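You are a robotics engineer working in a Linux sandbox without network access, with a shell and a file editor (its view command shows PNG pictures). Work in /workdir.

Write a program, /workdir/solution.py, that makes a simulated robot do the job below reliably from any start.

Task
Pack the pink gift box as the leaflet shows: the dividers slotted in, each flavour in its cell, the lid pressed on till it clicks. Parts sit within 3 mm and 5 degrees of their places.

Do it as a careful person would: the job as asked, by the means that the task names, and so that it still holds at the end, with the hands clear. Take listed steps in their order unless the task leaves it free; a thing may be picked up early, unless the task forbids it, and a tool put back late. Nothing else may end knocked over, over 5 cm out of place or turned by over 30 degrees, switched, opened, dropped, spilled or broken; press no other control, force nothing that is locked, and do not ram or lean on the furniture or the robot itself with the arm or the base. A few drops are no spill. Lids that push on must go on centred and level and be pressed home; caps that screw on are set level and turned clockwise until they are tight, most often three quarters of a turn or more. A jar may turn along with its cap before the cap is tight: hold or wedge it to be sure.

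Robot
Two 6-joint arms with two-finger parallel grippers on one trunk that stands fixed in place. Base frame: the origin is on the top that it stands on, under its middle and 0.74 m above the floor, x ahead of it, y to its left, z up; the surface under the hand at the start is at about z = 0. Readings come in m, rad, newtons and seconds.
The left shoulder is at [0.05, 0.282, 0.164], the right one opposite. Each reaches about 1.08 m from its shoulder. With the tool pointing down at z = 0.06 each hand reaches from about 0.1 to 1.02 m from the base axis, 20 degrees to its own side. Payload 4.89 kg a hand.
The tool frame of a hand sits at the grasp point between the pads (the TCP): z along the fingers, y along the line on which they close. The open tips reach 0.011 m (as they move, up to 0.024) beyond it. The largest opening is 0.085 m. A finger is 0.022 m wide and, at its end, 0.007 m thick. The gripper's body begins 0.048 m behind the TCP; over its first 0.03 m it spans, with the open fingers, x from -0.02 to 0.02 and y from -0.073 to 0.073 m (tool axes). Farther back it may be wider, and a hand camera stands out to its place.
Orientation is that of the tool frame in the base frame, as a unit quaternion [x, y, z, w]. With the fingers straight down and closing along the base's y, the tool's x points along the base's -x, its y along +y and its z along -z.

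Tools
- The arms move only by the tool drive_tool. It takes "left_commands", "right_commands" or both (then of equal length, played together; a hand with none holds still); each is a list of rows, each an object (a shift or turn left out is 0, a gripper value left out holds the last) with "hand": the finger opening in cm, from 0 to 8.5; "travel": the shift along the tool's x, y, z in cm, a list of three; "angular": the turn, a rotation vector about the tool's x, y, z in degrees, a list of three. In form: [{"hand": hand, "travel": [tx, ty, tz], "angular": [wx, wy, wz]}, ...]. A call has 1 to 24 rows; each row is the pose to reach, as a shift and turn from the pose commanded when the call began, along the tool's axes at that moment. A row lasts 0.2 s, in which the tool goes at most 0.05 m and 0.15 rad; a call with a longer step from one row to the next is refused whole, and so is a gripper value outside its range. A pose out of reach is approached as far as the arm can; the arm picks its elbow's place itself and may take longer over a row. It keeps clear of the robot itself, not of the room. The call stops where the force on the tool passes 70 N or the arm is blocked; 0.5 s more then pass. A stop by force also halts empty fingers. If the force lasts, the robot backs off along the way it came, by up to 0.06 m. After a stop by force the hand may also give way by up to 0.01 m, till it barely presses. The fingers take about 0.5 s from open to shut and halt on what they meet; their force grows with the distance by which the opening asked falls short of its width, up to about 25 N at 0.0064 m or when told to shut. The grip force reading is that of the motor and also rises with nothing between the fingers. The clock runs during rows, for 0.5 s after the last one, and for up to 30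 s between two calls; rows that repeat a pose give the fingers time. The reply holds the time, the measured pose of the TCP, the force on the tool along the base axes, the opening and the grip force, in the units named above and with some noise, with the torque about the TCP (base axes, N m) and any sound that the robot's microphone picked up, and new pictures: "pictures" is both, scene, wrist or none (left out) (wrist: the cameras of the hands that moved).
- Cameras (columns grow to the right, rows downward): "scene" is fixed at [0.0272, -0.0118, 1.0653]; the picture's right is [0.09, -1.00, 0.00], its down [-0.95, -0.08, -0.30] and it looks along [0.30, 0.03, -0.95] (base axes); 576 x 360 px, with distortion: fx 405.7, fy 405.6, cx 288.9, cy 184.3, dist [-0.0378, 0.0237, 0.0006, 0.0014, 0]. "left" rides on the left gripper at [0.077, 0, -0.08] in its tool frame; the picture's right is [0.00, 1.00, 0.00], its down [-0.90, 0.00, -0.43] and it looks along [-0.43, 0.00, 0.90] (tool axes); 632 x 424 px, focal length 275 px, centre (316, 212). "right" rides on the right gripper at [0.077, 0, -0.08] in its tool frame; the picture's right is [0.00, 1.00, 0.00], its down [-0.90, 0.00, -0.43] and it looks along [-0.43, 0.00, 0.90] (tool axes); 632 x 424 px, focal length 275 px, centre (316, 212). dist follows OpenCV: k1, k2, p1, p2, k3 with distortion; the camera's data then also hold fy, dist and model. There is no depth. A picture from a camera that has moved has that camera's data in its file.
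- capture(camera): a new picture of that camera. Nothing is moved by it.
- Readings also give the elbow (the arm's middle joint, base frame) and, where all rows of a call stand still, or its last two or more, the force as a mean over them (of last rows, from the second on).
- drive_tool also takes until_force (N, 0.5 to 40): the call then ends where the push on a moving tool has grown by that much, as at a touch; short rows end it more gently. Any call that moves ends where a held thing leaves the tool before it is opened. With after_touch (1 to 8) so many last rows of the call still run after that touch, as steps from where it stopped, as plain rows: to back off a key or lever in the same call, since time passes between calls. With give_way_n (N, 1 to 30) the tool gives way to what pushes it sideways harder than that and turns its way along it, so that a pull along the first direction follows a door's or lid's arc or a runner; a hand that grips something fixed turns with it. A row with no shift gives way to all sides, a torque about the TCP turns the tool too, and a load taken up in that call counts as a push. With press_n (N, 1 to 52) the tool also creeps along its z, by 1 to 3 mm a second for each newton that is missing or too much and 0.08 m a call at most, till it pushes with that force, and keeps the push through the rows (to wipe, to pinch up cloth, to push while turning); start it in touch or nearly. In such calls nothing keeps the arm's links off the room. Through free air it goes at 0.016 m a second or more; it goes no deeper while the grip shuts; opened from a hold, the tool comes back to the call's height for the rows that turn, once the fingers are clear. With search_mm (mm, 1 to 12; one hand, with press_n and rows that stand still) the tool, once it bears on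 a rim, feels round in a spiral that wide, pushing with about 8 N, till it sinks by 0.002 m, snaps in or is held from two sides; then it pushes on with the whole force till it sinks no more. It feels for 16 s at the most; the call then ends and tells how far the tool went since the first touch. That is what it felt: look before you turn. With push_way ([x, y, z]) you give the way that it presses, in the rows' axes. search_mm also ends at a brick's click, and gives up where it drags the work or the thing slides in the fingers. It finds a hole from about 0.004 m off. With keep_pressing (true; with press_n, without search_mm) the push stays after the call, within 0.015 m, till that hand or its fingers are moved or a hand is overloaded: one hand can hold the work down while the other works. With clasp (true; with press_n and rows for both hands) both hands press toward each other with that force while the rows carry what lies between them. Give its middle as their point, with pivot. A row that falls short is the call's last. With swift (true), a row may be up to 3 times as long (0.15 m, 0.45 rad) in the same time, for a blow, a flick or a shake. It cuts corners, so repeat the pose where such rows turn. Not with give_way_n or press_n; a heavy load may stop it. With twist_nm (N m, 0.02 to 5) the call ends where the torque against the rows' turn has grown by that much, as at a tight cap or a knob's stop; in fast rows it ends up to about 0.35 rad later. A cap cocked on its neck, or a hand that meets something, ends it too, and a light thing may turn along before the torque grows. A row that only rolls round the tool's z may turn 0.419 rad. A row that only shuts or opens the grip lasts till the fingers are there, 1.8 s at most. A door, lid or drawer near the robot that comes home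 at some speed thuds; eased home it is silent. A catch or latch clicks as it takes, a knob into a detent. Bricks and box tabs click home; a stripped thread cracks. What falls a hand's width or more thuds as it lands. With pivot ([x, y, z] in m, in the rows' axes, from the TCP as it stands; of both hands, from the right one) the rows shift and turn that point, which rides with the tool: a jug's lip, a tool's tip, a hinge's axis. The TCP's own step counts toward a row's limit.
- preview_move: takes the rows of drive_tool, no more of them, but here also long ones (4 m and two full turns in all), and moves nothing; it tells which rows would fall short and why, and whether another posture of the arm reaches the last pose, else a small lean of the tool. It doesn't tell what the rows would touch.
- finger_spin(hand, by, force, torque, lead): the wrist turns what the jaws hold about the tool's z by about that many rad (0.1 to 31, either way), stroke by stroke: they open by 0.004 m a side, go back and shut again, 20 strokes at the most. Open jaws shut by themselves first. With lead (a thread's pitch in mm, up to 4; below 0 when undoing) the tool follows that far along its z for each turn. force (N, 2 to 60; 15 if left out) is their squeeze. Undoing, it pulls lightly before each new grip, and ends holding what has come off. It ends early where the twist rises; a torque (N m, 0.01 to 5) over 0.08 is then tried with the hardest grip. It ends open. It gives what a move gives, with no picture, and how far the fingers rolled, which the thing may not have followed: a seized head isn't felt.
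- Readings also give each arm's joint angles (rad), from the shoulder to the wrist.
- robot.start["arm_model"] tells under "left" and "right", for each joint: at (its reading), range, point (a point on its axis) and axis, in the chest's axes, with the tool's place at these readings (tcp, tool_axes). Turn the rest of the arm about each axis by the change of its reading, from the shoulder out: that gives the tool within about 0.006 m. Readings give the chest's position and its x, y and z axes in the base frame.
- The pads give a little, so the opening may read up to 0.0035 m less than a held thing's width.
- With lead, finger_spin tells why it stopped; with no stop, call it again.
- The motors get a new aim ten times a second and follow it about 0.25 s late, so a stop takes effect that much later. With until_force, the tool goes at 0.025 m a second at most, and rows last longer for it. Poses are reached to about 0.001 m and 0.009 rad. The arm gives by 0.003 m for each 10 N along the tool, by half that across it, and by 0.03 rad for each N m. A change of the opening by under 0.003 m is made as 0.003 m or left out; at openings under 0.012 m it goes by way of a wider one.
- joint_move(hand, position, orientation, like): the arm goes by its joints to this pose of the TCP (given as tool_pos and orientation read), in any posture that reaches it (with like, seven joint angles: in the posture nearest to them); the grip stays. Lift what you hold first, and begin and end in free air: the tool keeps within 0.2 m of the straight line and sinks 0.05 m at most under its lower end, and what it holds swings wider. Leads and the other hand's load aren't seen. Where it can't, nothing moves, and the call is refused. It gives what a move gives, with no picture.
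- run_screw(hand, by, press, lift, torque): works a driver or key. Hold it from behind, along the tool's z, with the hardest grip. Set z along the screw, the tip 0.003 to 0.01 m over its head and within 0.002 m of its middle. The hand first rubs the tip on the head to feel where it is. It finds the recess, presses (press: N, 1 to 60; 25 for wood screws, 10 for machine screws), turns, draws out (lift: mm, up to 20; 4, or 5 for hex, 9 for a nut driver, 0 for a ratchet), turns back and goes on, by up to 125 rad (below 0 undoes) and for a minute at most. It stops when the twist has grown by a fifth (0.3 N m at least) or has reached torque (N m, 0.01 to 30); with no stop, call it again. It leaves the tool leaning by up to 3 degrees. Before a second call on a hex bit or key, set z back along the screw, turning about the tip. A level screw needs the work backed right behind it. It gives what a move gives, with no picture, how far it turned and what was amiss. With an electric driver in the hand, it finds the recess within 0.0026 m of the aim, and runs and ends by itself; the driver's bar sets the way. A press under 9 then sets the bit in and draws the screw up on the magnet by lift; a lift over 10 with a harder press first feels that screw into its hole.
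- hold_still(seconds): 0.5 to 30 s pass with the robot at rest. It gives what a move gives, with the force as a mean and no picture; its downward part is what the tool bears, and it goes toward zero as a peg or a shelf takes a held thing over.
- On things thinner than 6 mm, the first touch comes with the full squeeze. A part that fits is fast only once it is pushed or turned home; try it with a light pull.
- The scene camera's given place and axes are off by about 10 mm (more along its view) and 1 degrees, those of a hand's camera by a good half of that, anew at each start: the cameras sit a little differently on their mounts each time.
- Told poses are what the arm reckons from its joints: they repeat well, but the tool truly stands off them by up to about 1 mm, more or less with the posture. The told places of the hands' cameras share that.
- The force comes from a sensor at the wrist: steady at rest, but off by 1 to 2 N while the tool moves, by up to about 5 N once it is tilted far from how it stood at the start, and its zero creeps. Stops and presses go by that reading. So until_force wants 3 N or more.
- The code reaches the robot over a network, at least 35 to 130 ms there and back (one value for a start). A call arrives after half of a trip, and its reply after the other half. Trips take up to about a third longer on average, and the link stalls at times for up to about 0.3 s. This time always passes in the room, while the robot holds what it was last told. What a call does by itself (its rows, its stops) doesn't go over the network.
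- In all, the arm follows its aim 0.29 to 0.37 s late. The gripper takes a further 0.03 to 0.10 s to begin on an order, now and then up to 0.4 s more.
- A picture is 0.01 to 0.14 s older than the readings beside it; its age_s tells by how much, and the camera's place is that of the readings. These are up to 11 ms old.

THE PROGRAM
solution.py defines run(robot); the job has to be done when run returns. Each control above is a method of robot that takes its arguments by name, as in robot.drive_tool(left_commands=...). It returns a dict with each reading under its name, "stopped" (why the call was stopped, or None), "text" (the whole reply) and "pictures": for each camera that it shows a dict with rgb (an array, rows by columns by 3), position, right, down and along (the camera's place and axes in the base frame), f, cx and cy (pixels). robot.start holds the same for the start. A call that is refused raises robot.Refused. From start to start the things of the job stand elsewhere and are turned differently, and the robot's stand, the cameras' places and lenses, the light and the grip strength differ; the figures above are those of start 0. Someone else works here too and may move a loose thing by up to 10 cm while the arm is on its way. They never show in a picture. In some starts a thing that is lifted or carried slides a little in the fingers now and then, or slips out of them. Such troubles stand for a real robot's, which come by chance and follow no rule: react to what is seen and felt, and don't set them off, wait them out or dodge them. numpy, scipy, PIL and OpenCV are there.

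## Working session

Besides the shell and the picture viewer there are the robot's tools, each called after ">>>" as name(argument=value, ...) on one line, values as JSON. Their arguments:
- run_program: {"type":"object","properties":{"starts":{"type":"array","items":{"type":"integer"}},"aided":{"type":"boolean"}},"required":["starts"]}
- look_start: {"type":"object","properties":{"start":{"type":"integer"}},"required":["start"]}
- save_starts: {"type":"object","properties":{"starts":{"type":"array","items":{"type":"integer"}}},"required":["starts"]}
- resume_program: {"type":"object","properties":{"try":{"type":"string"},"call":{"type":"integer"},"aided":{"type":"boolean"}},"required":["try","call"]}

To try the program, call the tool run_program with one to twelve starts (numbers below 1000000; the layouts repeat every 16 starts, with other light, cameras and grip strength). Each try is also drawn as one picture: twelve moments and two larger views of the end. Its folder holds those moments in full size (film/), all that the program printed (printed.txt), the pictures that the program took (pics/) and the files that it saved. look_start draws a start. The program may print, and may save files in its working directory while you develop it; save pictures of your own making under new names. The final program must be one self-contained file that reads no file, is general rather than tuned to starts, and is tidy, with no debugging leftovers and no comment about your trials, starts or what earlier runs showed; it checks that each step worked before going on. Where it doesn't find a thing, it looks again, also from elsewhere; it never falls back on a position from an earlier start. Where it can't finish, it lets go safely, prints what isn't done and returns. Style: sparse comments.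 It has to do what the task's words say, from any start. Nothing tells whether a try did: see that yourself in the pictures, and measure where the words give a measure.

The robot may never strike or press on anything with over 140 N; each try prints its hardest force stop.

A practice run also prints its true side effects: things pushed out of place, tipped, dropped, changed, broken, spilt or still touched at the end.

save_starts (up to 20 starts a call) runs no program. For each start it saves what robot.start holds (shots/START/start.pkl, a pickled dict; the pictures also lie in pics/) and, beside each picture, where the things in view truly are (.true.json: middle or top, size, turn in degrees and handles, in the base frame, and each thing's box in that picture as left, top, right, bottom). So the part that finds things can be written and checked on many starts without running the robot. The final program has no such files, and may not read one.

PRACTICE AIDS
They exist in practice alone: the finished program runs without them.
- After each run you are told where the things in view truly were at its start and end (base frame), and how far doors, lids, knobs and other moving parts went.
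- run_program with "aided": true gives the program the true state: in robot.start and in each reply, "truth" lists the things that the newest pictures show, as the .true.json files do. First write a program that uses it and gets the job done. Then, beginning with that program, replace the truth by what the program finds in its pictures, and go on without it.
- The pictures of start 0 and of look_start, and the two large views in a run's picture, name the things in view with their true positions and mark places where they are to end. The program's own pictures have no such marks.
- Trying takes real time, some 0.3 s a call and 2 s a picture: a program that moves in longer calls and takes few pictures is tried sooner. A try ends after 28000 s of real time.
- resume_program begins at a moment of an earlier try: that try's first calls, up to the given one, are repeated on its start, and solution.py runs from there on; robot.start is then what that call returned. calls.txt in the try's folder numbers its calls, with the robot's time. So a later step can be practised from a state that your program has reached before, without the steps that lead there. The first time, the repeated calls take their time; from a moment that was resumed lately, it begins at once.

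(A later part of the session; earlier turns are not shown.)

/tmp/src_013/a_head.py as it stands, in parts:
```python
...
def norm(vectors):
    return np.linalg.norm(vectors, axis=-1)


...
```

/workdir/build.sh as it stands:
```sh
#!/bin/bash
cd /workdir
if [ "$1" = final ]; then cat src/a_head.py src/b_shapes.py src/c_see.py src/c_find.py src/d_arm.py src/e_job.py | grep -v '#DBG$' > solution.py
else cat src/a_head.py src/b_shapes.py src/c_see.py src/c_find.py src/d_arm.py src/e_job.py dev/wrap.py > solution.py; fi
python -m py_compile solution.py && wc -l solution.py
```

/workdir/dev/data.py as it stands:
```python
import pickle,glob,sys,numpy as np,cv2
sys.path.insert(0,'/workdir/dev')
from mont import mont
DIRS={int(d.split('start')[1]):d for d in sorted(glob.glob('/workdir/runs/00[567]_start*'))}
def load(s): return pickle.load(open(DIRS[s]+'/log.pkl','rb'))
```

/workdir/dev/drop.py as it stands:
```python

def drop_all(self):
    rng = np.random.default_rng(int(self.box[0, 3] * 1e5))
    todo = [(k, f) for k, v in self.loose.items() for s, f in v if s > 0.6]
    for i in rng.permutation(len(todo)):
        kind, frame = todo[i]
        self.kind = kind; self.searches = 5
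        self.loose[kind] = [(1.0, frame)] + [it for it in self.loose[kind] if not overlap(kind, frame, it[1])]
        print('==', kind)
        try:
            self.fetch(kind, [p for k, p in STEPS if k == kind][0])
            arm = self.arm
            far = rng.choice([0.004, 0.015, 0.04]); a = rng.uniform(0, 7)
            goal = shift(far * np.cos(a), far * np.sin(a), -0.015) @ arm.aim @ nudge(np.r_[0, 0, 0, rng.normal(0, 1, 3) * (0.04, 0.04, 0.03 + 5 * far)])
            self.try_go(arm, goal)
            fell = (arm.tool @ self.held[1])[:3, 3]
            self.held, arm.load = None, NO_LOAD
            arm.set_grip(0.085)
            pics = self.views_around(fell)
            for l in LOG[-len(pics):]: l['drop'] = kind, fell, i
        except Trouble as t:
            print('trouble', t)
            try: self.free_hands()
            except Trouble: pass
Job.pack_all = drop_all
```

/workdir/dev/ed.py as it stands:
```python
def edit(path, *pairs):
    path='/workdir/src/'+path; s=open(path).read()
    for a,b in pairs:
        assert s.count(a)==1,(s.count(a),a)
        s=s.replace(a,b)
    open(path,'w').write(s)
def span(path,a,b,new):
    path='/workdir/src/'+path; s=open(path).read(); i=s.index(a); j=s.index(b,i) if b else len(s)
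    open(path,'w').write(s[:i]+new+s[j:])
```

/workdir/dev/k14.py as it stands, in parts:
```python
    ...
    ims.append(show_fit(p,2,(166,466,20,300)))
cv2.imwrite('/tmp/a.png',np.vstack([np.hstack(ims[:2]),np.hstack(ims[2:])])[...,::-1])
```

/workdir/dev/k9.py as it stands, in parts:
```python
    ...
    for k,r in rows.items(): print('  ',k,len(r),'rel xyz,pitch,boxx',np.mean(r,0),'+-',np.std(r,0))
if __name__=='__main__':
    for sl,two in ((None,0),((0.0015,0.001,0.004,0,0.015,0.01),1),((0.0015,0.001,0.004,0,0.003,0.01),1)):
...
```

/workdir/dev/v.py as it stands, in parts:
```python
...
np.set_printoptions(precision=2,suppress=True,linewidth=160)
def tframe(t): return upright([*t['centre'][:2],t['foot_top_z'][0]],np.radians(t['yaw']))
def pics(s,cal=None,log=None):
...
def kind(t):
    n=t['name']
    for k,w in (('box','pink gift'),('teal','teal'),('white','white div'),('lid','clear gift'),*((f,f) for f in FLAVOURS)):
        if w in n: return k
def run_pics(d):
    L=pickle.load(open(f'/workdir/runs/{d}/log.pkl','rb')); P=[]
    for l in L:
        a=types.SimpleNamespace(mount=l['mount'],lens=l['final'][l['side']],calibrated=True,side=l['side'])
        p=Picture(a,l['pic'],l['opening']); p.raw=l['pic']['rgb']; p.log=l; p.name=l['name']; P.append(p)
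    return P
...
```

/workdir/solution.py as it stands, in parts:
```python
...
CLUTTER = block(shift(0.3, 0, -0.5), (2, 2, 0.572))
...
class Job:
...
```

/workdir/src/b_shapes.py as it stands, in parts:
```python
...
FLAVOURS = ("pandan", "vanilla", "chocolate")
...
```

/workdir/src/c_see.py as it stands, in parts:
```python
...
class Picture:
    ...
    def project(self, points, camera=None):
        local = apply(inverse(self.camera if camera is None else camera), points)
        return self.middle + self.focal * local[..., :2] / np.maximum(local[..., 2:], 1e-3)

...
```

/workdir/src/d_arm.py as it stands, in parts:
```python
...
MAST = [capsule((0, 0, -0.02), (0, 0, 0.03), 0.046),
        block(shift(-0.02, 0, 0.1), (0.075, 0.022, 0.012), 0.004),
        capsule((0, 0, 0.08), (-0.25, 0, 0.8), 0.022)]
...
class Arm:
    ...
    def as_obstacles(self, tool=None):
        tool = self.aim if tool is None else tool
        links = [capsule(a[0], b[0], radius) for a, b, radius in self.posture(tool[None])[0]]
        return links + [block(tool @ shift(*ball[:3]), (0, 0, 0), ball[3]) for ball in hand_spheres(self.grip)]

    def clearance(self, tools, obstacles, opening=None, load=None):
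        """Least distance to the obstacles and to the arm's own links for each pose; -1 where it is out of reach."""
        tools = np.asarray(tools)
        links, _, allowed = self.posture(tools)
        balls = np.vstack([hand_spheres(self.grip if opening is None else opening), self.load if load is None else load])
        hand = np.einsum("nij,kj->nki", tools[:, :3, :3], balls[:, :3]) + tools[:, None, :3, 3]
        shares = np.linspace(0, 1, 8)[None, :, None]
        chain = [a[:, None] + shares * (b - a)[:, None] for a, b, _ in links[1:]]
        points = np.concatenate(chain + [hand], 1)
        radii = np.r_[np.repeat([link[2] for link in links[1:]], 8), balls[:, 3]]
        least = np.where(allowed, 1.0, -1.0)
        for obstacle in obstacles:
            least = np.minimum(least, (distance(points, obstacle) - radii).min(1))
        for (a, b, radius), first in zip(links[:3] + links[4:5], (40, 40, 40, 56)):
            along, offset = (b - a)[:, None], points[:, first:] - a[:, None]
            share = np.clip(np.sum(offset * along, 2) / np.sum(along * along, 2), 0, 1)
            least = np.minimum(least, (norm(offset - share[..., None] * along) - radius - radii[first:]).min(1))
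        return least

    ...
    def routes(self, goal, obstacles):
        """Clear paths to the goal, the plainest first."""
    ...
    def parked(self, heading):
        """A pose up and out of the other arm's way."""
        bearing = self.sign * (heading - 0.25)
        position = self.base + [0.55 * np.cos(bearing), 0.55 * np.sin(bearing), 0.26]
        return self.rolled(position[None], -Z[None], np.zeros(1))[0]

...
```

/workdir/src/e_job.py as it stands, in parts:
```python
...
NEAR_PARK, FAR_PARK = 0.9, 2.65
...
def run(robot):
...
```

>>> run_program(starts=[6,12,15,21], aided=true)

```text
start 6: the program ran to its end; ended at 3 s after 2 calls; force stops 0; side effects: none; picture: runs/018_start6/film.png
truly, at the start (base frame, m): pink gift box middle [0.339, -0.036, 0.023], turned -7.0 degrees; long white divider middle [0.378, -0.165, 0.02], turned 164.0 degrees; long white divider middle [0.13, -0.187, 0.02], turned 39.0 degrees; pandan filled cracker middle [0.26, 0.22, 0.039], turned -73.0 degrees; vanilla filled cracker middle [0.316, 0.237, 0.039], turned -73.0 degrees; chocolate filled cracker middle [0.205, 0.203, 0.039], turned -73.0 degrees; pandan filled cracker middle [0.288, 0.128, 0.039], turned -73.0 degrees; vanilla filled cracker middle [0.344, 0.145, 0.039], turned -73.0 degrees; chocolate filled cracker middle [0.233, 0.112, 0.039], turned -73.0 degrees; clear gift box lid middle [0.499, -0.345, 0.032], turned 100.0 degrees; gift box leaflet middle [0.584, -0.021, 0.133], turned -94.0 degrees; cracker rack middle [0.274, 0.174, 0.012], turned -73.0 degrees; divider rack middle [0.275, -0.295, 0.01], turned -90.0 degrees; drink middle [0.395, -0.515, 0.02], turned -90.0 degrees
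truly, at the end (base frame, m): pink gift box middle [0.339, -0.036, 0.023], turned -7.0 degrees; long white divider middle [0.378, -0.165, 0.02], turned 164.0 degrees; long white divider middle [0.13, -0.187, 0.02], turned 39.0 degrees; pandan filled cracker middle [0.26, 0.22, 0.039], turned -73.0 degrees; vanilla filled cracker middle [0.316, 0.237, 0.039], turned -73.0 degrees; chocolate filled cracker middle [0.205, 0.203, 0.039], turned -73.0 degrees; pandan filled cracker middle [0.288, 0.128, 0.039], turned -73.0 degrees; vanilla filled cracker middle [0.344, 0.145, 0.039], turned -73.0 degrees; chocolate filled cracker middle [0.233, 0.112, 0.039], turned -73.0 degrees; clear gift box lid middle [0.499, -0.345, 0.032], turned 100.0 degrees; gift box leaflet middle [0.584, -0.021, 0.133], turned -94.0 degrees
Stopped, as the box was not found. Not packed: teal, white, white, pandan, pandan, vanilla, vanilla, chocolate, chocolate, lid.
The arms are not parked: there was no clear way for the arm.
END cpu 62 real 123

start 12: the program ran to its end; ended at 2 s after 2 calls; force stops 0; side effects: none; picture: runs/018_start12/film.png
truly, at the start (base frame, m): pink gift box middle [0.316, 0.074, 0.023], turned 90.0 degrees; short teal divider middle [0.11, 0.039, 0.02], turned 175.0 degrees; long white divider middle [0.076, -0.167, 0.02], turned -37.0 degrees; long white divider middle [0.218, 0.08, 0.02], turned -81.0 degrees; pandan filled cracker middle [0.216, 0.338, 0.039], turned -75.0 degrees; vanilla filled cracker middle [0.272, 0.353, 0.039], turned -75.0 degrees; pandan filled cracker middle [0.241, 0.245, 0.039], turned -75.0 degrees; vanilla filled cracker middle [0.297, 0.26, 0.039], turned -75.0 degrees; chocolate filled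 cracker middle [0.185, 0.23, 0.039], turned -75.0 degrees; clear gift box lid middle [0.491, -0.295, 0.032], turned 162.0 degrees; gift box leaflet middle [0.539, 0.061, 0.133], turned -90.0 degrees; cracker rack middle [0.228, 0.291, 0.012], turned -75.0 degrees
truly, at the end (base frame, m): pink gift box middle [0.316, 0.074, 0.023], turned 90.0 degrees; short teal divider middle [0.11, 0.039, 0.02], turned 175.0 degrees; long white divider middle [0.076, -0.167, 0.02], turned -37.0 degrees; long white divider middle [0.218, 0.08, 0.02], turned -81.0 degrees; pandan filled cracker middle [0.216, 0.338, 0.039], turned -75.0 degrees; vanilla filled cracker middle [0.272, 0.353, 0.039], turned -75.0 degrees; pandan filled cracker middle [0.241, 0.245, 0.039], turned -75.0 degrees; vanilla filled cracker middle [0.297, 0.26, 0.039], turned -75.0 degrees; chocolate filled cracker middle [0.185, 0.23, 0.039], turned -75.0 degrees; clear gift box lid middle [0.491, -0.295, 0.032], turned 162.0 degrees; gift box leaflet middle [0.539, 0.061, 0.133], turned -90.0 degrees
Stopped, as the box was not found. Not packed: teal, white, white, pandan, pandan, vanilla, vanilla, chocolate, chocolate, lid.
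The arms are not parked: there was no clear way for the arm.
END cpu 61 real 122

start 15: the program ran to its end; ended at 3 s after 2 calls; force stops 0; side effects: none; picture: runs/018_start15/film.png
truly, at the start (base frame, m): pink gift box middle [0.281, 0.006, 0.023], turned 83.0 degrees; short teal divider middle [0.141, -0.057, 0.02], turned 4.0 degrees; long white divider middle [0.075, -0.236, 0.02], turned -61.0 degrees; pandan filled cracker middle [0.303, 0.278, 0.039], turned -55.0 degrees; vanilla filled cracker middle [0.351, 0.311, 0.039], turned -55.0 degrees; chocolate filled cracker middle [0.255, 0.245, 0.039], turned -55.0 degrees; pandan filled cracker middle [0.358, 0.199, 0.039], turned -55.0 degrees; vanilla filled cracker middle [0.405, 0.232, 0.039], turned -55.0 degrees; chocolate filled cracker middle [0.31, 0.166, 0.039], turned -55.0 degrees; clear gift box lid middle [0.393, -0.189, 0.032], turned -93.0 degrees; gift box leaflet middle [0.574, 0.03, 0.133], turned -90.0 degrees; divider rack middle [0.239, -0.212, 0.01], turned -88.0 degrees; cracker rack middle [0.33, 0.239, 0.012], turned -55.0 degrees
truly, at the end (base frame, m): pink gift box middle [0.281, 0.006, 0.023], turned 83.0 degrees; short teal divider middle [0.141, -0.057, 0.02], turned 4.0 degrees; long white divider middle [0.075, -0.236, 0.02], turned -61.0 degrees; pandan filled cracker middle [0.303, 0.278, 0.039], turned -55.0 degrees; vanilla filled cracker middle [0.351, 0.311, 0.039], turned -55.0 degrees; chocolate filled cracker middle [0.255, 0.245, 0.039], turned -55.0 degrees; pandan filled cracker middle [0.358, 0.199, 0.039], turned -55.0 degrees; vanilla filled cracker middle [0.405, 0.232, 0.039], turned -55.0 degrees; chocolate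 filled cracker middle [0.31, 0.166, 0.039], turned -55.0 degrees; clear gift box lid middle [0.393, -0.189, 0.032], turned -93.0 degrees; gift box leaflet middle [0.574, 0.03, 0.133], turned -90.0 degrees
Stopped, as the box was not found. Not packed: teal, white, white, pandan, pandan, vanilla, vanilla, chocolate, chocolate, lid.
The arms are not parked: there was no clear way for the arm.
END cpu 59 real 121

start 21: the program ran to its end; ended at 2 s after 2 calls; force stops 0; side effects: none; picture: runs/018_start21/film.png
truly, at the start (base frame, m): pink gift box middle [0.41, 0.016, 0.023], turned 117.0 degrees; short teal divider middle [0.182, 0.037, 0.02], turned 27.0 degrees; long white divider middle [0.286, -0.235, 0.028], turned -95.0 degrees; long white divider middle [0.098, -0.095, 0.02], turned 103.0 degrees; pandan filled cracker middle [0.217, 0.284, 0.039], turned -97.0 degrees; vanilla filled cracker middle [0.274, 0.277, 0.039], turned -97.0 degrees; chocolate filled cracker middle [0.159, 0.291, 0.039], turned -97.0 degrees; pandan filled cracker middle [0.205, 0.189, 0.039], turned -97.0 degrees; vanilla filled cracker middle [0.263, 0.182, 0.039], turned -97.0 degrees; chocolate filled cracker middle [0.148, 0.196, 0.039], turned -97.0 degrees; clear gift box lid middle [0.436, -0.219, 0.032], turned -92.0 degrees; gift box leaflet middle [0.616, 0.068, 0.133], turned -90.0 degrees; divider rack middle [0.286, -0.235, 0.01], turned -95.0 degrees; drink middle [0.395, -0.415, 0.02], turned -90.0 degrees
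truly, at the end (base frame, m): pink gift box middle [0.41, 0.016, 0.023], turned 117.0 degrees; short teal divider middle [0.182, 0.037, 0.02], turned 27.0 degrees; long white divider middle [0.286, -0.235, 0.028], turned -95.0 degrees; long white divider middle [0.098, -0.095, 0.02], turned 103.0 degrees; pandan filled cracker middle [0.217, 0.284, 0.039], turned -97.0 degrees; vanilla filled cracker middle [0.274, 0.277, 0.039], turned -97.0 degrees; chocolate filled cracker middle [0.159, 0.291, 0.039], turned -97.0 degrees; pandan filled cracker middle [0.205, 0.189, 0.039], turned -97.0 degrees; vanilla filled cracker middle [0.263, 0.182, 0.039], turned -97.0 degrees; chocolate filled cracker middle [0.148, 0.196, 0.039], turned -97.0 degrees; clear gift box lid middle [0.436, -0.219, 0.032], turned -92.0 degrees; gift box leaflet middle [0.616, 0.068, 0.133], turned -90.0 degrees
Stopped, as the box was not found. Not packed: teal, white, white, pandan, pandan, vanilla, vanilla, chocolate, chocolate, lid.
The arms are not parked: there was no clear way for the arm.
END cpu 60 real 121
```

```bash
cd /workdir/dev && python - <<'EOF'
from ed import *
edit('d_arm.py',
('''for a, b, _ in links[1:]]''','''for a, b, _ in links[2:]]'''),
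('''for link in links[1:]], 8)''','''for link in links[2:]], 8)'''),
('''(40, 40, 40, 56)''','''(32, 32, 32, 48)'''))
EOF
cat > k17.py <<'EOF'
from v import *
# are the logged hand poses still joined by routes?
for n in ('016_start0','016_start4','016_start9','015_start10','015_start13','013_start1'):
    s=int(n.split('start')[1]); L=pickle.load(open(f'/workdir/runs/{n}/log.pkl','rb'))
    j=Job(types.SimpleNamespace(start=pickle.load(open(f'/workdir/shots/{s}/start.pkl','rb')))); bad=[]
    for i,(a,b) in enumerate(zip(L,L[1:])):
        if a['side']!=b['side'] or b['name']=='pack' or a['name']=='bring': continue
        w=int(a['side']=='left'); arm,o=j.arms[w],j.arms[1-w]; arm.aim=a['aims'][w]; o.aim=b['aims'][1-w]; arm.grip=b['opening']
        if next(arm.routes(b['aims'][w],MAST+b['leaflet']+[CLUTTER]+o.as_obstacles()),None) is None: bad.append((i+1,b['name']))
    print(n,len(L),bad,flush=True)
EOF
python k17.py; cd .. && ./build.sh && cat dev/drop.py >> solution.py
```

```text
016_start0 78 []
016_start4 93 []
016_start9 81 []
015_start10 109 []
015_start13 76 []
013_start1 89 []
1550 solution.py
```

>>> run_program(starts=[6,12,15,21], aided=true)

```text
start 6: the program ran to its end; ended at 418 s after 303 calls; force stops 0; side effects: none; picture: runs/019_start6/film.png
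truly, at the start (base frame, m): pink gift box middle [0.339, -0.036, 0.023], turned -7.0 degrees; long white divider middle [0.378, -0.165, 0.02], turned 164.0 degrees; long white divider middle [0.13, -0.187, 0.02], turned 39.0 degrees; pandan filled cracker middle [0.26, 0.22, 0.039], turned -73.0 degrees; vanilla filled cracker middle [0.316, 0.237, 0.039], turned -73.0 degrees; chocolate filled cracker middle [0.205, 0.203, 0.039], turned -73.0 degrees; pandan filled cracker middle [0.288, 0.128, 0.039], turned -73.0 degrees; vanilla filled cracker middle [0.344, 0.145, 0.039], turned -73.0 degrees; chocolate filled cracker middle [0.233, 0.112, 0.039], turned -73.0 degrees; clear gift box lid middle [0.499, -0.345, 0.032], turned 100.0 degrees; gift box leaflet middle [0.584, -0.021, 0.133], turned -94.0 degrees; cracker rack middle [0.274, 0.174, 0.012], turned -73.0 degrees; divider rack middle [0.275, -0.295, 0.01], turned -90.0 degrees; drink middle [0.395, -0.515, 0.02], turned -90.0 degrees
truly, at the end (base frame, m): pink gift box middle [0.339, -0.036, 0.023], turned -7.0 degrees; short teal divider middle [0.121, -0.073, 0.02], turned -114.0 degrees; long white divider middle [0.38, -0.169, 0.02], turned 167.0 degrees; long white divider middle [0.125, -0.16, 0.005], turned 57.0 degrees; pandan filled cracker middle [0.238, 0.229, 0.035], turned -72.0 degrees; vanilla filled cracker middle [0.3, 0.237, 0.038], turned -73.0 degrees; chocolate filled cracker middle [0.148, 0.194, 0.023], turned -105.0 degrees; pandan filled cracker middle [0.271, 0.12, 0.035], turned -73.0 degrees; vanilla filled cracker middle [0.344, 0.145, 0.039], turned -73.0 degrees; chocolate filled cracker middle [0.216, 0.117, 0.055], turned -61.0 degrees; clear gift box lid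 middle [0.499, -0.345, 0.032], turned 100.0 degrees; snack box tuck flap middle [0.379, -0.79, 0.248], turned to 0.0 degrees (shut 90.0, open 0.0); snack box lid middle [0.379, -0.79, 0.143], turned to 0.0 degrees (shut 90.0, open 0.0); snack box left lid wing middle [0.379, -0.665, 0.146], turned to 0.0 degrees (shut 90.0, open 0.0); snack box right lid wing middle [0.379, -0.915, 0.146], turned to 0.0 degrees (shut 90.0, open 0.0); snack box left wall top middle [0.305, -0.686, 0.071], turned to 90.0 degrees (shut 90.0, open 0.0)
truly, parts that move: snack box left lid wing turns from 90 (shut) to 0 (open) degrees: 0 at the start, 0 to 0 on the way, 0 at the end; snack box tuck flap turns from 90 (shut) to 0 (open) degrees: 0 at the start, 0 to 0 on the way, 0 at the end; snack box lid turns from 90 (shut) to 0 (open) degrees: 0 at the start, 0 to 0 on the way, 0 at the end; snack box right lid wing turns from 90 (shut) to 0 (open) degrees: 0 at the start, 0 to 0 on the way, 0 at the end; snack box left wall top turns from 90 (shut) to 0 (open) degrees: 90 at the start, 90 to 90 on the way, 90 at the end
[55/277] [56/280] close 0.81 [ 0.91  2.3  -1.13] [-0.07 -0.01 -0.04] [230.77 112.11   7.31]
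gripped 0.0212 10.1 [-0.1  -0.04  0.6 ]
[57/292] [58/295] [59/298] END cpu 20 real 486

start 12: the program ran to its end; ended at 384 s after 285 calls; force stops 0; side effects: none; picture: runs/019_start12/film.png
truly, at the start (base frame, m): pink gift box middle [0.316, 0.074, 0.023], turned 90.0 degrees; short teal divider middle [0.11, 0.039, 0.02], turned 175.0 degrees; long white divider middle [0.076, -0.167, 0.02], turned -37.0 degrees; long white divider middle [0.218, 0.08, 0.02], turned -81.0 degrees; pandan filled cracker middle [0.216, 0.338, 0.039], turned -75.0 degrees; vanilla filled cracker middle [0.272, 0.353, 0.039], turned -75.0 degrees; pandan filled cracker middle [0.241, 0.245, 0.039], turned -75.0 degrees; vanilla filled cracker middle [0.297, 0.26, 0.039], turned -75.0 degrees; chocolate filled cracker middle [0.185, 0.23, 0.039], turned -75.0 degrees; clear gift box lid middle [0.491, -0.295, 0.032], turned 162.0 degrees; gift box leaflet middle [0.539, 0.061, 0.133], turned -90.0 degrees; cracker rack middle [0.228, 0.291, 0.012], turned -75.0 degrees
truly, at the end (base frame, m): pink gift box middle [0.316, 0.073, 0.023], turned 90.0 degrees; short teal divider middle [0.097, 0.044, 0.005], turned 164.0 degrees; long white divider middle [0.075, -0.168, 0.02], turned -35.0 degrees; long white divider middle [0.214, 0.069, 0.005], turned -89.0 degrees; pandan filled cracker middle [0.217, 0.337, 0.039], turned -76.0 degrees; vanilla filled cracker middle [0.337, 0.351, 0.015], turned -118.0 degrees; chocolate filled cracker middle [0.16, 0.323, 0.039], turned -75.0 degrees; pandan filled cracker middle [0.238, 0.223, 0.035], turned -76.0 degrees; vanilla filled cracker middle [0.284, 0.196, 0.043], turned -108.0 degrees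; chocolate filled cracker middle [0.184, 0.234, 0.039], turned -75.0 degrees; clear gift box lid middle [0.549, -0.321, 0.032], turned 161.0 degrees; snack box tuck flap middle [0.329, -0.69, 0.248], turned to 0.0 degrees (shut 90.0, open 0.0); snack box right lid wing middle [0.329, -0.815, 0.146], turned to 0.0 degrees (shut 90.0, open 0.0); snack box lid middle [0.329, -0.69, 0.143], turned to 0.0 degrees (shut 90.0, open 0.0); snack box back wall middle [0.329, -0.69, 0.036], turned to 90.0 degrees (shut 90.0, open 0.0); snack box right wall top middle [0.255, -0.794, 0.071], turned to 90.0 degrees (shut 90.0, open 0.0)
truly, parts that move: snack box tuck flap turns from 90 (shut) to 0 (open) degrees: 0 at the start, 0 to 0 on the way, 0 at the end; snack box right lid wing turns from 90 (shut) to 0 (open) degrees: 0 at the start, 0 to 0 on the way, 0 at the end; snack box lid turns from 90 (shut) to 0 (open) degrees: 0 at the start, 0 to 0 on the way, 0 at the end; snack box back wall turns from 90 (shut) to 0 (open) degrees: 90 at the start, 90 to 90 on the way, 90 at the end; snack box right wall top turns from 90 (shut) to 0 (open) degrees: 90 at the start, 90 to 90 on the way, 90 at the end; snack box left wall top turns from 90 (shut) to 0 (open) degrees: 90 at the start, 90 to 90 on the way, 90 at the end; snack box left lid wing turns from 90 (shut) to 0 (open) degrees: 0 at the start, 0 to 0 on the way, 0 at the end; snack box left outer wall turns from 90 (shut) to 0 (open) degrees: 89.6 at the start, 89.6 to 89.6 on the way, 89.6 at the end
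[52/258] [53/261] close 0.87 [-1.08  1.1  -1.15] [ 0.98 -1.3  -0.38] [110.94  38.05   0.23]
gripped 0.0099 40.7 [-0.44  0.1   0.96]
[54/273] [55/276] [56/279] END cpu 23 real 431

start 15: the program ran to its end; ended at 389 s after 301 calls; force stops 1, the hardest at 70 N; side effects: none; picture: runs/019_start15/film.png
truly, at the start (base frame, m): pink gift box middle [0.281, 0.006, 0.023], turned 83.0 degrees; short teal divider middle [0.141, -0.057, 0.02], turned 4.0 degrees; long white divider middle [0.075, -0.236, 0.02], turned -61.0 degrees; pandan filled cracker middle [0.303, 0.278, 0.039], turned -55.0 degrees; vanilla filled cracker middle [0.351, 0.311, 0.039], turned -55.0 degrees; chocolate filled cracker middle [0.255, 0.245, 0.039], turned -55.0 degrees; pandan filled cracker middle [0.358, 0.199, 0.039], turned -55.0 degrees; vanilla filled cracker middle [0.405, 0.232, 0.039], turned -55.0 degrees; chocolate filled cracker middle [0.31, 0.166, 0.039], turned -55.0 degrees; clear gift box lid middle [0.393, -0.189, 0.032], turned -93.0 degrees; gift box leaflet middle [0.574, 0.03, 0.133], turned -90.0 degrees; divider rack middle [0.239, -0.212, 0.01], turned -88.0 degrees; cracker rack middle [0.33, 0.239, 0.012], turned -55.0 degrees
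truly, at the end (base frame, m): pink gift box middle [0.281, 0.006, 0.023], turned 83.0 degrees; short teal divider middle [0.107, -0.076, 0.02], turned 14.0 degrees; long white divider middle [0.075, -0.236, 0.02], turned -61.0 degrees; long white divider middle [0.314, -0.21, 0.009], turned -88.0 degrees; pandan filled cracker middle [0.311, 0.295, 0.035], turned -54.0 degrees; vanilla filled cracker middle [0.372, 0.469, 0.011], turned 70.0 degrees; chocolate filled cracker middle [0.266, 0.256, 0.039], turned -55.0 degrees; pandan filled cracker middle [0.342, 0.189, 0.035], turned -55.0 degrees; vanilla filled cracker middle [0.386, 0.234, 0.038], turned -55.0 degrees; chocolate filled cracker middle [0.315, 0.155, 0.039], turned -55.0 degrees; clear gift box lid middle [0.4, -0.186, 0.032], turned -91.0 degrees; snack box tuck flap middle [0.329, -0.69, 0.248], turned to 0.0 degrees (shut 90.0, open 0.0); snack box right lid wing middle [0.329, -0.815, 0.146], turned to 0.0 degrees (shut 90.0, open 0.0); snack box lid middle [0.329, -0.69, 0.143], turned to 0.0 degrees (shut 90.0, open 0.0); snack box left lid wing middle [0.329, -0.565, 0.146], turned to 0.0 degrees (shut 90.0, open 0.0); snack box back wall middle [0.329, -0.69, 0.036], turned to 90.0 degrees (shut 90.0, open 0.0)
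truly, parts that move: snack box right lid wing turns from 90 (shut) to 0 (open) degrees: 0 at the start, 0 to 0 on the way, 0 at the end; snack box right wall top turns from 90 (shut) to 0 (open) degrees: 90 at the start, 90 to 90 on the way, 90 at the end; snack box left lid wing turns from 90 (shut) to 0 (open) degrees: 0 at the start, 0 to 0 on the way, 0 at the end; snack box back wall turns from 90 (shut) to 0 (open) degrees: 90 at the start, 90 to 90 on the way, 90 at the end; snack box left outer wall turns from 90 (shut) to 0 (open) degrees: 89.6 at the start, 89.6 to 89.6 on the way, 89.6 at the end; snack box tuck flap turns from 90 (shut) to 0 (open) degrees: 0 at the start, 0 to 0 on the way, 0 at the end; snack box lid turns from 90 (shut) to 0 (open) degrees: 0 at the start, 0 to 0 on the way, 0 at the end
[59/298]   ODD 300 drive_tool [('stops so far', '1, the hardest at 70 N')]
  ODD 301 drive_tool [('stops so far', '1, the hardest at 70 N')]
END cpu 20 real 449

start 21: the program ran to its end; ended at 386 s after 315 calls; force stops 0; side effects: none; picture: runs/019_start21/film.png
truly, at the start (base frame, m): pink gift box middle [0.41, 0.016, 0.023], turned 117.0 degrees; short teal divider middle [0.182, 0.037, 0.02], turned 27.0 degrees; long white divider middle [0.286, -0.235, 0.028], turned -95.0 degrees; long white divider middle [0.098, -0.095, 0.02], turned 103.0 degrees; pandan filled cracker middle [0.217, 0.284, 0.039], turned -97.0 degrees; vanilla filled cracker middle [0.274, 0.277, 0.039], turned -97.0 degrees; chocolate filled cracker middle [0.159, 0.291, 0.039], turned -97.0 degrees; pandan filled cracker middle [0.205, 0.189, 0.039], turned -97.0 degrees; vanilla filled cracker middle [0.263, 0.182, 0.039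], turned -97.0 degrees; chocolate filled cracker middle [0.148, 0.196, 0.039], turned -97.0 degrees; clear gift box lid middle [0.436, -0.219, 0.032], turned -92.0 degrees; gift box leaflet middle [0.616, 0.068, 0.133], turned -90.0 degrees; divider rack middle [0.286, -0.235, 0.01], turned -95.0 degrees; drink middle [0.395, -0.415, 0.02], turned -90.0 degrees
truly, at the end (base frame, m): pink gift box middle [0.41, 0.016, 0.023], turned 117.0 degrees; short teal divider middle [0.176, 0.053, 0.005], turned 26.0 degrees; long white divider middle [0.286, -0.232, 0.028], turned -95.0 degrees; long white divider middle [0.103, -0.101, 0.02], turned 122.0 degrees; pandan filled cracker middle [0.23, 0.283, 0.055], turned -102.0 degrees; vanilla filled cracker middle [0.365, 0.313, 0.011], turned -100.0 degrees; chocolate filled cracker middle [0.156, 0.282, 0.039], turned -97.0 degrees; pandan filled cracker middle [0.22, 0.187, 0.035], turned -96.0 degrees; vanilla filled cracker middle [0.262, 0.054, 0.031], turned 87.0 degrees; chocolate filled cracker middle [0.161, 0.191, 0.039], turned -97.0 degrees; clear gift box lid middle [0.413, -0.229, 0.036], turned -80.0 degrees; snack box tuck flap middle [0.379, -0.69, 0.248], turned to 0.0 degrees (shut 90.0, open 0.0); snack box right lid wing middle [0.379, -0.815, 0.146], turned to 0.0 degrees (shut 90.0, open 0.0); snack box lid middle [0.379, -0.69, 0.143], turned to 0.0 degrees (shut 90.0, open 0.0); snack box right wall top middle [0.305, -0.794, 0.071], turned to 90.0 degrees (shut 90.0, open 0.0); snack box back wall middle [0.379, -0.69, 0.036], turned to 90.0 degrees (shut 90.0, open 0.0)
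truly, parts that move: snack box left lid wing turns from 90 (shut) to 0 (open) degrees: 0 at the start, 0 to 0 on the way, 0 at the end; snack box tuck flap turns from 90 (shut) to 0 (open) degrees: 0 at the start, 0 to 0 on the way, 0 at the end; snack box right lid wing turns from 90 (shut) to 0 (open) degrees: 0 at the start, 0 to 0 on the way, 0 at the end; snack box lid turns from 90 (shut) to 0 (open) degrees: 0 at the start, 0 to 0 on the way, 0 at the end; snack box right wall top turns from 90 (shut) to 0 (open) degrees: 90 at the start, 90 to 90 on the way, 90 at the end; snack box back wall turns from 90 (shut) to 0 (open) degrees: 90 at the start, 90 to 90 on the way, 90 at the end
[61/289] [62/292] close 0.96 [-0.89 -1.08  0.2 ] [0.11 0.56 0.23] [ 98.18 -94.3    0.54]
gripped 0.01 32.9 [ 0.46 -0.65  0.46]
[63/304] [64/307] [65/310] END cpu 20 real 451
```

```bash
cd /workdir; grep -v "stops so far.*)\]$" runs/019_start15/out.txt | grep -n -B8 -A6 "STOP" | cut -c1-260 | grep -v noted | head -40; grep -m1 "stops so far" runs/019_start15/out.txt | cut -c1-300; grep -H "trouble\|missed\|leant" runs/019*/out.txt | cut -c1-200; cd dev; cat > tum.py <<'EOF'
from v import *
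def drops(pat=('019',)):
    out=[]
    for d in sorted(sum((glob.glob(f'/workdir/runs/{p}_start*') for p in pat),[])):
        P=run_pics(d.split('/')[-1]); G={}
        for i,p in enumerate(P):
            if 'drop' in p.log: G.setdefault(p.log['drop'][2],[]).append(i)
        for g in G.values():
            Q=[P[i] for i in g]; k,fell,_=Q[0].log['drop']
            T={tuple(t['centre']):t for q in Q for t in q.log['truth'] if kind(t)==k}
            t=min(T.values(),key=lambda t:norm(t['centre'][:2]-fell[:2])) if T else None
            out.append(types.SimpleNamespace(run=d.split('/')[-1],i=g[0],Q=Q,kind=k,fell=fell,t=t,all=list(T.values())))
    return out
if __name__=='__main__':
    ims=[]
    for s in drops():
        t=s.t; print(s.run,s.i,s.kind,len(s.Q),t and (t['centre'],t['tilt'],t['foot_top_z']),'moved %.0f'%(1000*norm(t['centre'][:2]-s.fell[:2])) if t else '')
        if t and s.kind in FLAVOURS+('lid',) or t and t['tilt'] not in (0,90):
            q=s.Q[min(1,len(s.Q)-1)]; u,v_=q.project(np.array(t['centre'])).astype(int)
            im=cv2.copyMakeBorder(q.raw,70,70,70,70,cv2.BORDER_CONSTANT)[max(v_,0):max(v_,0)+140,max(u,0):max(u,0)+140]
            if im.shape[:2]==(140,140):
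                im=cv2.resize(im,(210,210),interpolation=cv2.INTER_CUBIC); cv2.putText(im,f'{s.run[9:]}/{s.i}',(2,14),0,0.5,(0,0,255),1); ims.append(im)
    while len(ims)%7: ims.append(ims[0]*0)
    cv2.imwrite('/tmp/a.png',np.vstack([np.hstack(ims[i:i+7]) for i in range(0,len(ims),7)])[...,::-1])
EOF
python tum.py
```

```text
11-== chocolate
12-plan chocolate right 0.9 0.0 0.0429 [310.59 165.96   6.5 ]
13-[16/62] [17/65] close 0.82 [-0.06  1.58  0.77] [-0.09 -0.06 -0.2 ] [309.33 165.01   7.27]
14-gripped 0.0211 14.0 [ 0.13 -0.22  0.82]
15-[18/77] [19/80] [20/83] == white
16:STOP stopped in row 20 (right hand): the force on the tool passed its limit at 70 N (the readings are from after the stop); the commanded pose is now the measured one []
17-trouble the hand was stopped on its way
18-== pandan
19-plan pandan left 0.9 0.0 0.0429 [303.74 277.91   5.93]
20-[22/95] close 0.86 [-0.09 -0.17  2.04] [ 0.04  0.31 -0.31] [303.92 277.94   7.97]
21-gripped 0.0211 14.2 [-0.33  0.19  0.62]
22-[25/113] == lid
  ODD 85 drive_tool [('stops so far', '1, the hardest at 70 N')]
runs/019_start12/out.txt:missed [-0.81 -0.46  0.2 ] [ 0.38 -0.52 -0.25]
runs/019_start12/out.txt:trouble the fingers did not get it
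runs/019_start12/out.txt:trouble it slipped out of the fingers
runs/019_start15/out.txt:trouble the hand was stopped on its way
runs/019_start6/out.txt:missed [ 0.22 -0.62 -0.44] [ -0.32  -0.09 -24.62]
runs/019_start6/out.txt:trouble the fingers did not get it
019_start12 18 vanilla 2 ([0.335, 0.355, 0.022], 24, [0.0, 0.044]) moved 64
019_start12 22 chocolate 3 ([0.184, 0.234, 0.039], 90, [0.008, 0.069]) moved 3
019_start12 27 vanilla 3 ([0.281, 0.196, 0.043], 90, [0.0, 0.086]) moved 32
019_start12 32 white 3 ([0.075, -0.168, 0.02], 0, [0.0, 0.04]) moved 2
019_start12 37 pandan 3 ([0.238, 0.223, 0.035], 0, [0.024, 0.046]) moved 23
019_start12 44 white 3 ([0.2, 0.067, 0.005], 90, [0.0, 0.01]) moved 22
019_start12 54 teal 3 ([0.097, 0.044, 0.005], 90, [0.0, 0.01]) moved 42
019_start15 18 chocolate 3 ([0.316, 0.155, 0.039], 90, [0.008, 0.069]) moved 6
019_start15 23 pandan 3 ([0.284, 0.274, 0.035], 180, [0.024, 0.046]) moved 27
019_start15 28 lid 3 ([0.4, -0.186, 0.032], 0, [0.0, 0.063]) moved 13
019_start15 33 chocolate 3 ([0.266, 0.256, 0.039], 35, [0.012, 0.065]) moved 17
019_start15 38 vanilla 3 ([0.405, 0.232, 0.039], 90, [0.008, 0.069]) moved 98
019_start15 43 pandan 3 ([0.343, 0.188, 0.035], 180, [0.024, 0.046]) moved 27
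019_start15 48 white 2 ([0.314, -0.21, 0.009], 103, [0.0, 0.019]) moved 35
019_start15 52 vanilla 3 ([0.386, 0.234, 0.038], 147, [0.013, 0.064]) moved 26
019_start15 57 teal 3 ([0.107, -0.076, 0.02], 0, [0.0, 0.04]) moved 49
019_start21 18 white 3 ([0.286, -0.232, 0.028], 0, [0.008, 0.048]) moved 3
019_start21 23 pandan 3 ([0.187, 0.19, 0.035], 180, [0.024, 0.046]) moved 21
019_start21 28 lid 3 ([0.413, -0.229, 0.036], 3, [0.0, 0.072]) moved 13
019_start21 33 teal 3 ([0.176, 0.053, 0.005], 90, [0.0, 0.01]) moved 16
019_start21 38 vanilla 3 ([0.365, 0.313, 0.011], 0, [0.0, 0.022]) moved 52
019_start21 43 chocolate 3 ([0.156, 0.282, 0.039], 90, [0.008, 0.069]) moved 2
019_start21 48 vanilla 3 ([0.262, 0.054, 0.031], 90, [0.0, 0.061]) moved 89
019_start21 53 pandan 3 ([0.231, 0.283, 0.055], 90, [0.024, 0.085]) moved 1
019_start21 58 chocolate 3 ([0.161, 0.191, 0.039], 36, [0.012, 0.065]) moved 20
019_start21 63 white 3 ([0.103, -0.101, 0.02], 0, [0.0, 0.04]) moved 3
019_start6 0 lid 40 ([0.499, -0.345, 0.032], 0, [0.0, 0.063]) moved 1
019_start6 42 teal 3 ([0.121, -0.073, 0.02], 0, [0.0, 0.04]) moved 0
019_start6 47 vanilla 3 ([0.3, 0.237, 0.038], 147, [0.013, 0.064]) moved 17
019_start6 52 chocolate 3 ([0.149, 0.194, 0.023], 157, [0.0, 0.046]) moved 62
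019_start6 57 chocolate 3 ([0.216, 0.117, 0.055], 90, [0.024, 0.085]) moved 2
```

View /tmp/a.png

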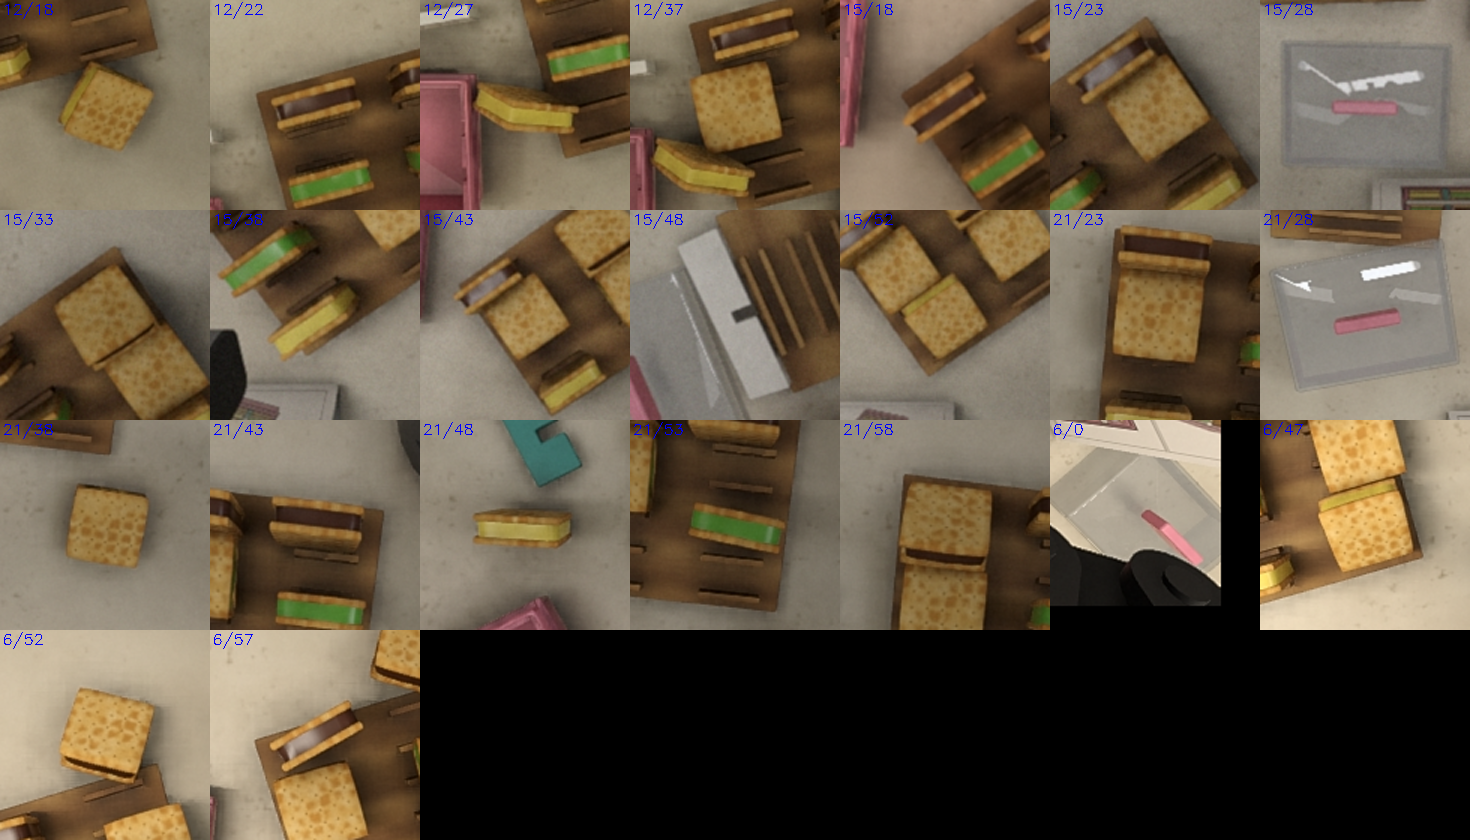

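```bash
cd /workdir && sed -n '83,88p' runs/019_start15/calls.txt; ls runs/019_start15/film; cd dev; python - <<'EOF'
from v import *
L=pickle.load(open('/workdir/runs/019_start15/log.pkl','rb'))
j=Job(types.SimpleNamespace(start=pickle.load(open('/workdir/shots/15/start.pkl','rb')))); r,l=j.arms
r.aim,l.aim=L[20]['aims']; print(r.aim[:3,3],l.aim[:3,3],r.base)
path=next(r.routes(r.parked(FAR_PARK),MAST+L[20]['leaflet']+[CLUTTER]+l.as_obstacles()))
print((path[::5,:3,3]*1000).round())
seen={}
for s in range(16):
    import json,glob
    for f in glob.glob(f'/workdir/shots/{s}/pics/*true.json'):
        d=json.load(open(f)); d=d if isinstance(d,list) else d.get('things',d)
        for t in d:
            if not kind(t) and t['foot_top_z'][1]>0.06: seen.setdefault(t['name'],set()).add((*t['centre'][:2],t['foot_top_z'][1],tuple(t['size'])))
for k,v in seen.items():
    a=np.array([x[:3] for x in v]); print(k,len(v),a.min(0),a.max(0),list(v)[0][3])
EOF
```

```text
83 119.3 s capture
84 120.1 s preview_move
85 124.6 s drive_tool
86 124.6 s preview_move
87 127.5 s drive_tool
88 129.2 s drive_tool
00_0s.png
01_19s.png
02_45s.png
03_69s.png
04_99s.png
05_119s.png
06_153s.png
07_186s.png
08_222s.png
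09_263s.png
10_332s.png
11_389s.png
[0.29 0.15 0.26] [0.5  0.75 0.42] [ 0.06 -0.42  0.16]
[[ 288.  145.  261.]
 [ 288.  145.  343.]
 [ 288.  145.  424.]
 [ 417.   69.  424.]
 [ 545.  -66.  424.]
 [ 625. -232.  424.]
 [ 650. -413.  424.]
 [ 619. -591.  424.]
 [ 536. -750.  424.]
 [ 410. -876.  424.]
 [ 253. -956.  424.]
 [  81. -984.  424.]
 [ -90. -959.  424.]
 [-244. -883.  424.]
 [-346. -792.  424.]]Traceback (most recent call last):
  File "<stdin>", line 13, in <module>
KeyError: 'foot_top_z'
```

```bash
cd /workdir/dev; python - <<'EOF'
from v import *
import json,glob
seen={}
for s in range(16):
    for f in glob.glob(f'/workdir/shots/{s}/pics/*true.json'):
        d=json.load(open(f)); d=d if isinstance(d,list) else d.get('things',d)
        for t in d:
            if not kind(t) and 'snack box' not in t['name']: seen.setdefault(t['name'],{})[s]=t
for k,v in seen.items(): print(k,len(v),list(v.values())[0])
print([(s,t.get('centre',t.get('middle'))[:2],t.get('yaw')) for s,t in seen['gift box leaflet'].items()])
for s in range(16):
    st=pickle.load(open(f'/workdir/shots/{s}/start.pkl','rb')); print(s,np.round(st['arm_model']['right']['point'][0],3),end='; ')
a=cv2.imread('/workdir/runs/019_start15/film/05_119s.png'); b=cv2.imread(glob.glob('/workdir/shots/15/pics/*scene.png')[0]); c=cv2.imread(glob.glob('/workdir/shots/12/pics/*scene.png')[0])
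a=cv2.resize(a,(576,360)); L=pickle.load(open('/workdir/runs/019_start15/log.pkl','rb'))
cv2.imwrite('/tmp/a.png',np.vstack([np.hstack([a,b]),np.hstack([c,cv2.resize(L[3]['pic']['rgb'][...,::-1],(576,360))])]))
EOF
```

```text
gift box leaflet 16 {'name': 'gift box leaflet', 'centre': [0.61, 0.053, 0.133], 'size': [0.42, 0.193, 0.265], 'yaw': -91.0, 'tilt': 0, 'foot_top_z': [0.0, 0.265], 'box': [0, 116, 333, 363]}
cracker rack 11 {'name': 'cracker rack', 'centre': [0.299, 0.231, 0.012], 'size': [0.18, 0.17, 0.024], 'yaw': -84.0, 'tilt': 0, 'foot_top_z': [0.0, 0.024], 'box': [231, 0, 310, 10]}
divider rack 10 {'name': 'divider rack', 'centre': [0.275, -0.245, 0.01], 'size': [0.17, 0.115, 0.02], 'yaw': -90.0, 'tilt': 0, 'foot_top_z': [0.0, 0.02]}
drink 9 {'name': 'drink', 'centre': [0.395, -0.565, 0.02], 'size': [0.055, 0.055, 0.04], 'yaw': -90.0, 'tilt': 0, 'foot_top_z': [0.0, 0.04]}
[(0, [0.61, 0.053], -91.0), (1, [0.617, 0.014], -89.0), (2, [0.619, -0.098], -89.0), (3, [0.574, 0.03], -90.0), (4, [0.609, -0.09], -90.0), (5, [0.616, 0.068], -90.0), (6, [0.584, -0.021], -94.0), (7, [0.61, -0.058], -90.0), (8, [0.624, -0.02], -90.0), (9, [0.601, 0.011], -89.0), (10, [0.614, 0.174], -90.0), (11, [0.62, -0.033], -89.0), (12, [0.539, 0.061], -90.0), (13, [0.615, -0.103], -89.0), (14, [0.624, -0.02], -90.0), (15, [0.574, 0.03], -90.0)]
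0 [ 0.06 -0.42  0.  ]; 1 [ 0.06 -0.42  0.  ]; 2 [ 0.06 -0.42  0.  ]; 3 [ 0.06 -0.42  0.  ]; 4 [ 0.06 -0.42  0.  ]; 5 [ 0.06 -0.42  0.  ]; 6 [ 0.06 -0.42  0.  ]; 7 [ 0.06 -0.42  0.  ]; 8 [ 0.06 -0.42  0.  ]; 9 [ 0.06 -0.42  0.  ]; 10 [ 0.06 -0.42  0.  ]; 11 [ 0.06 -0.42  0.  ]; 12 [ 0.06 -0.42  0.  ]; 13 [ 0.06 -0.42  0.  ]; 14 [ 0.06 -0.42  0.  ]; 15 [ 0.06 -0.42  0.  ]; 
```

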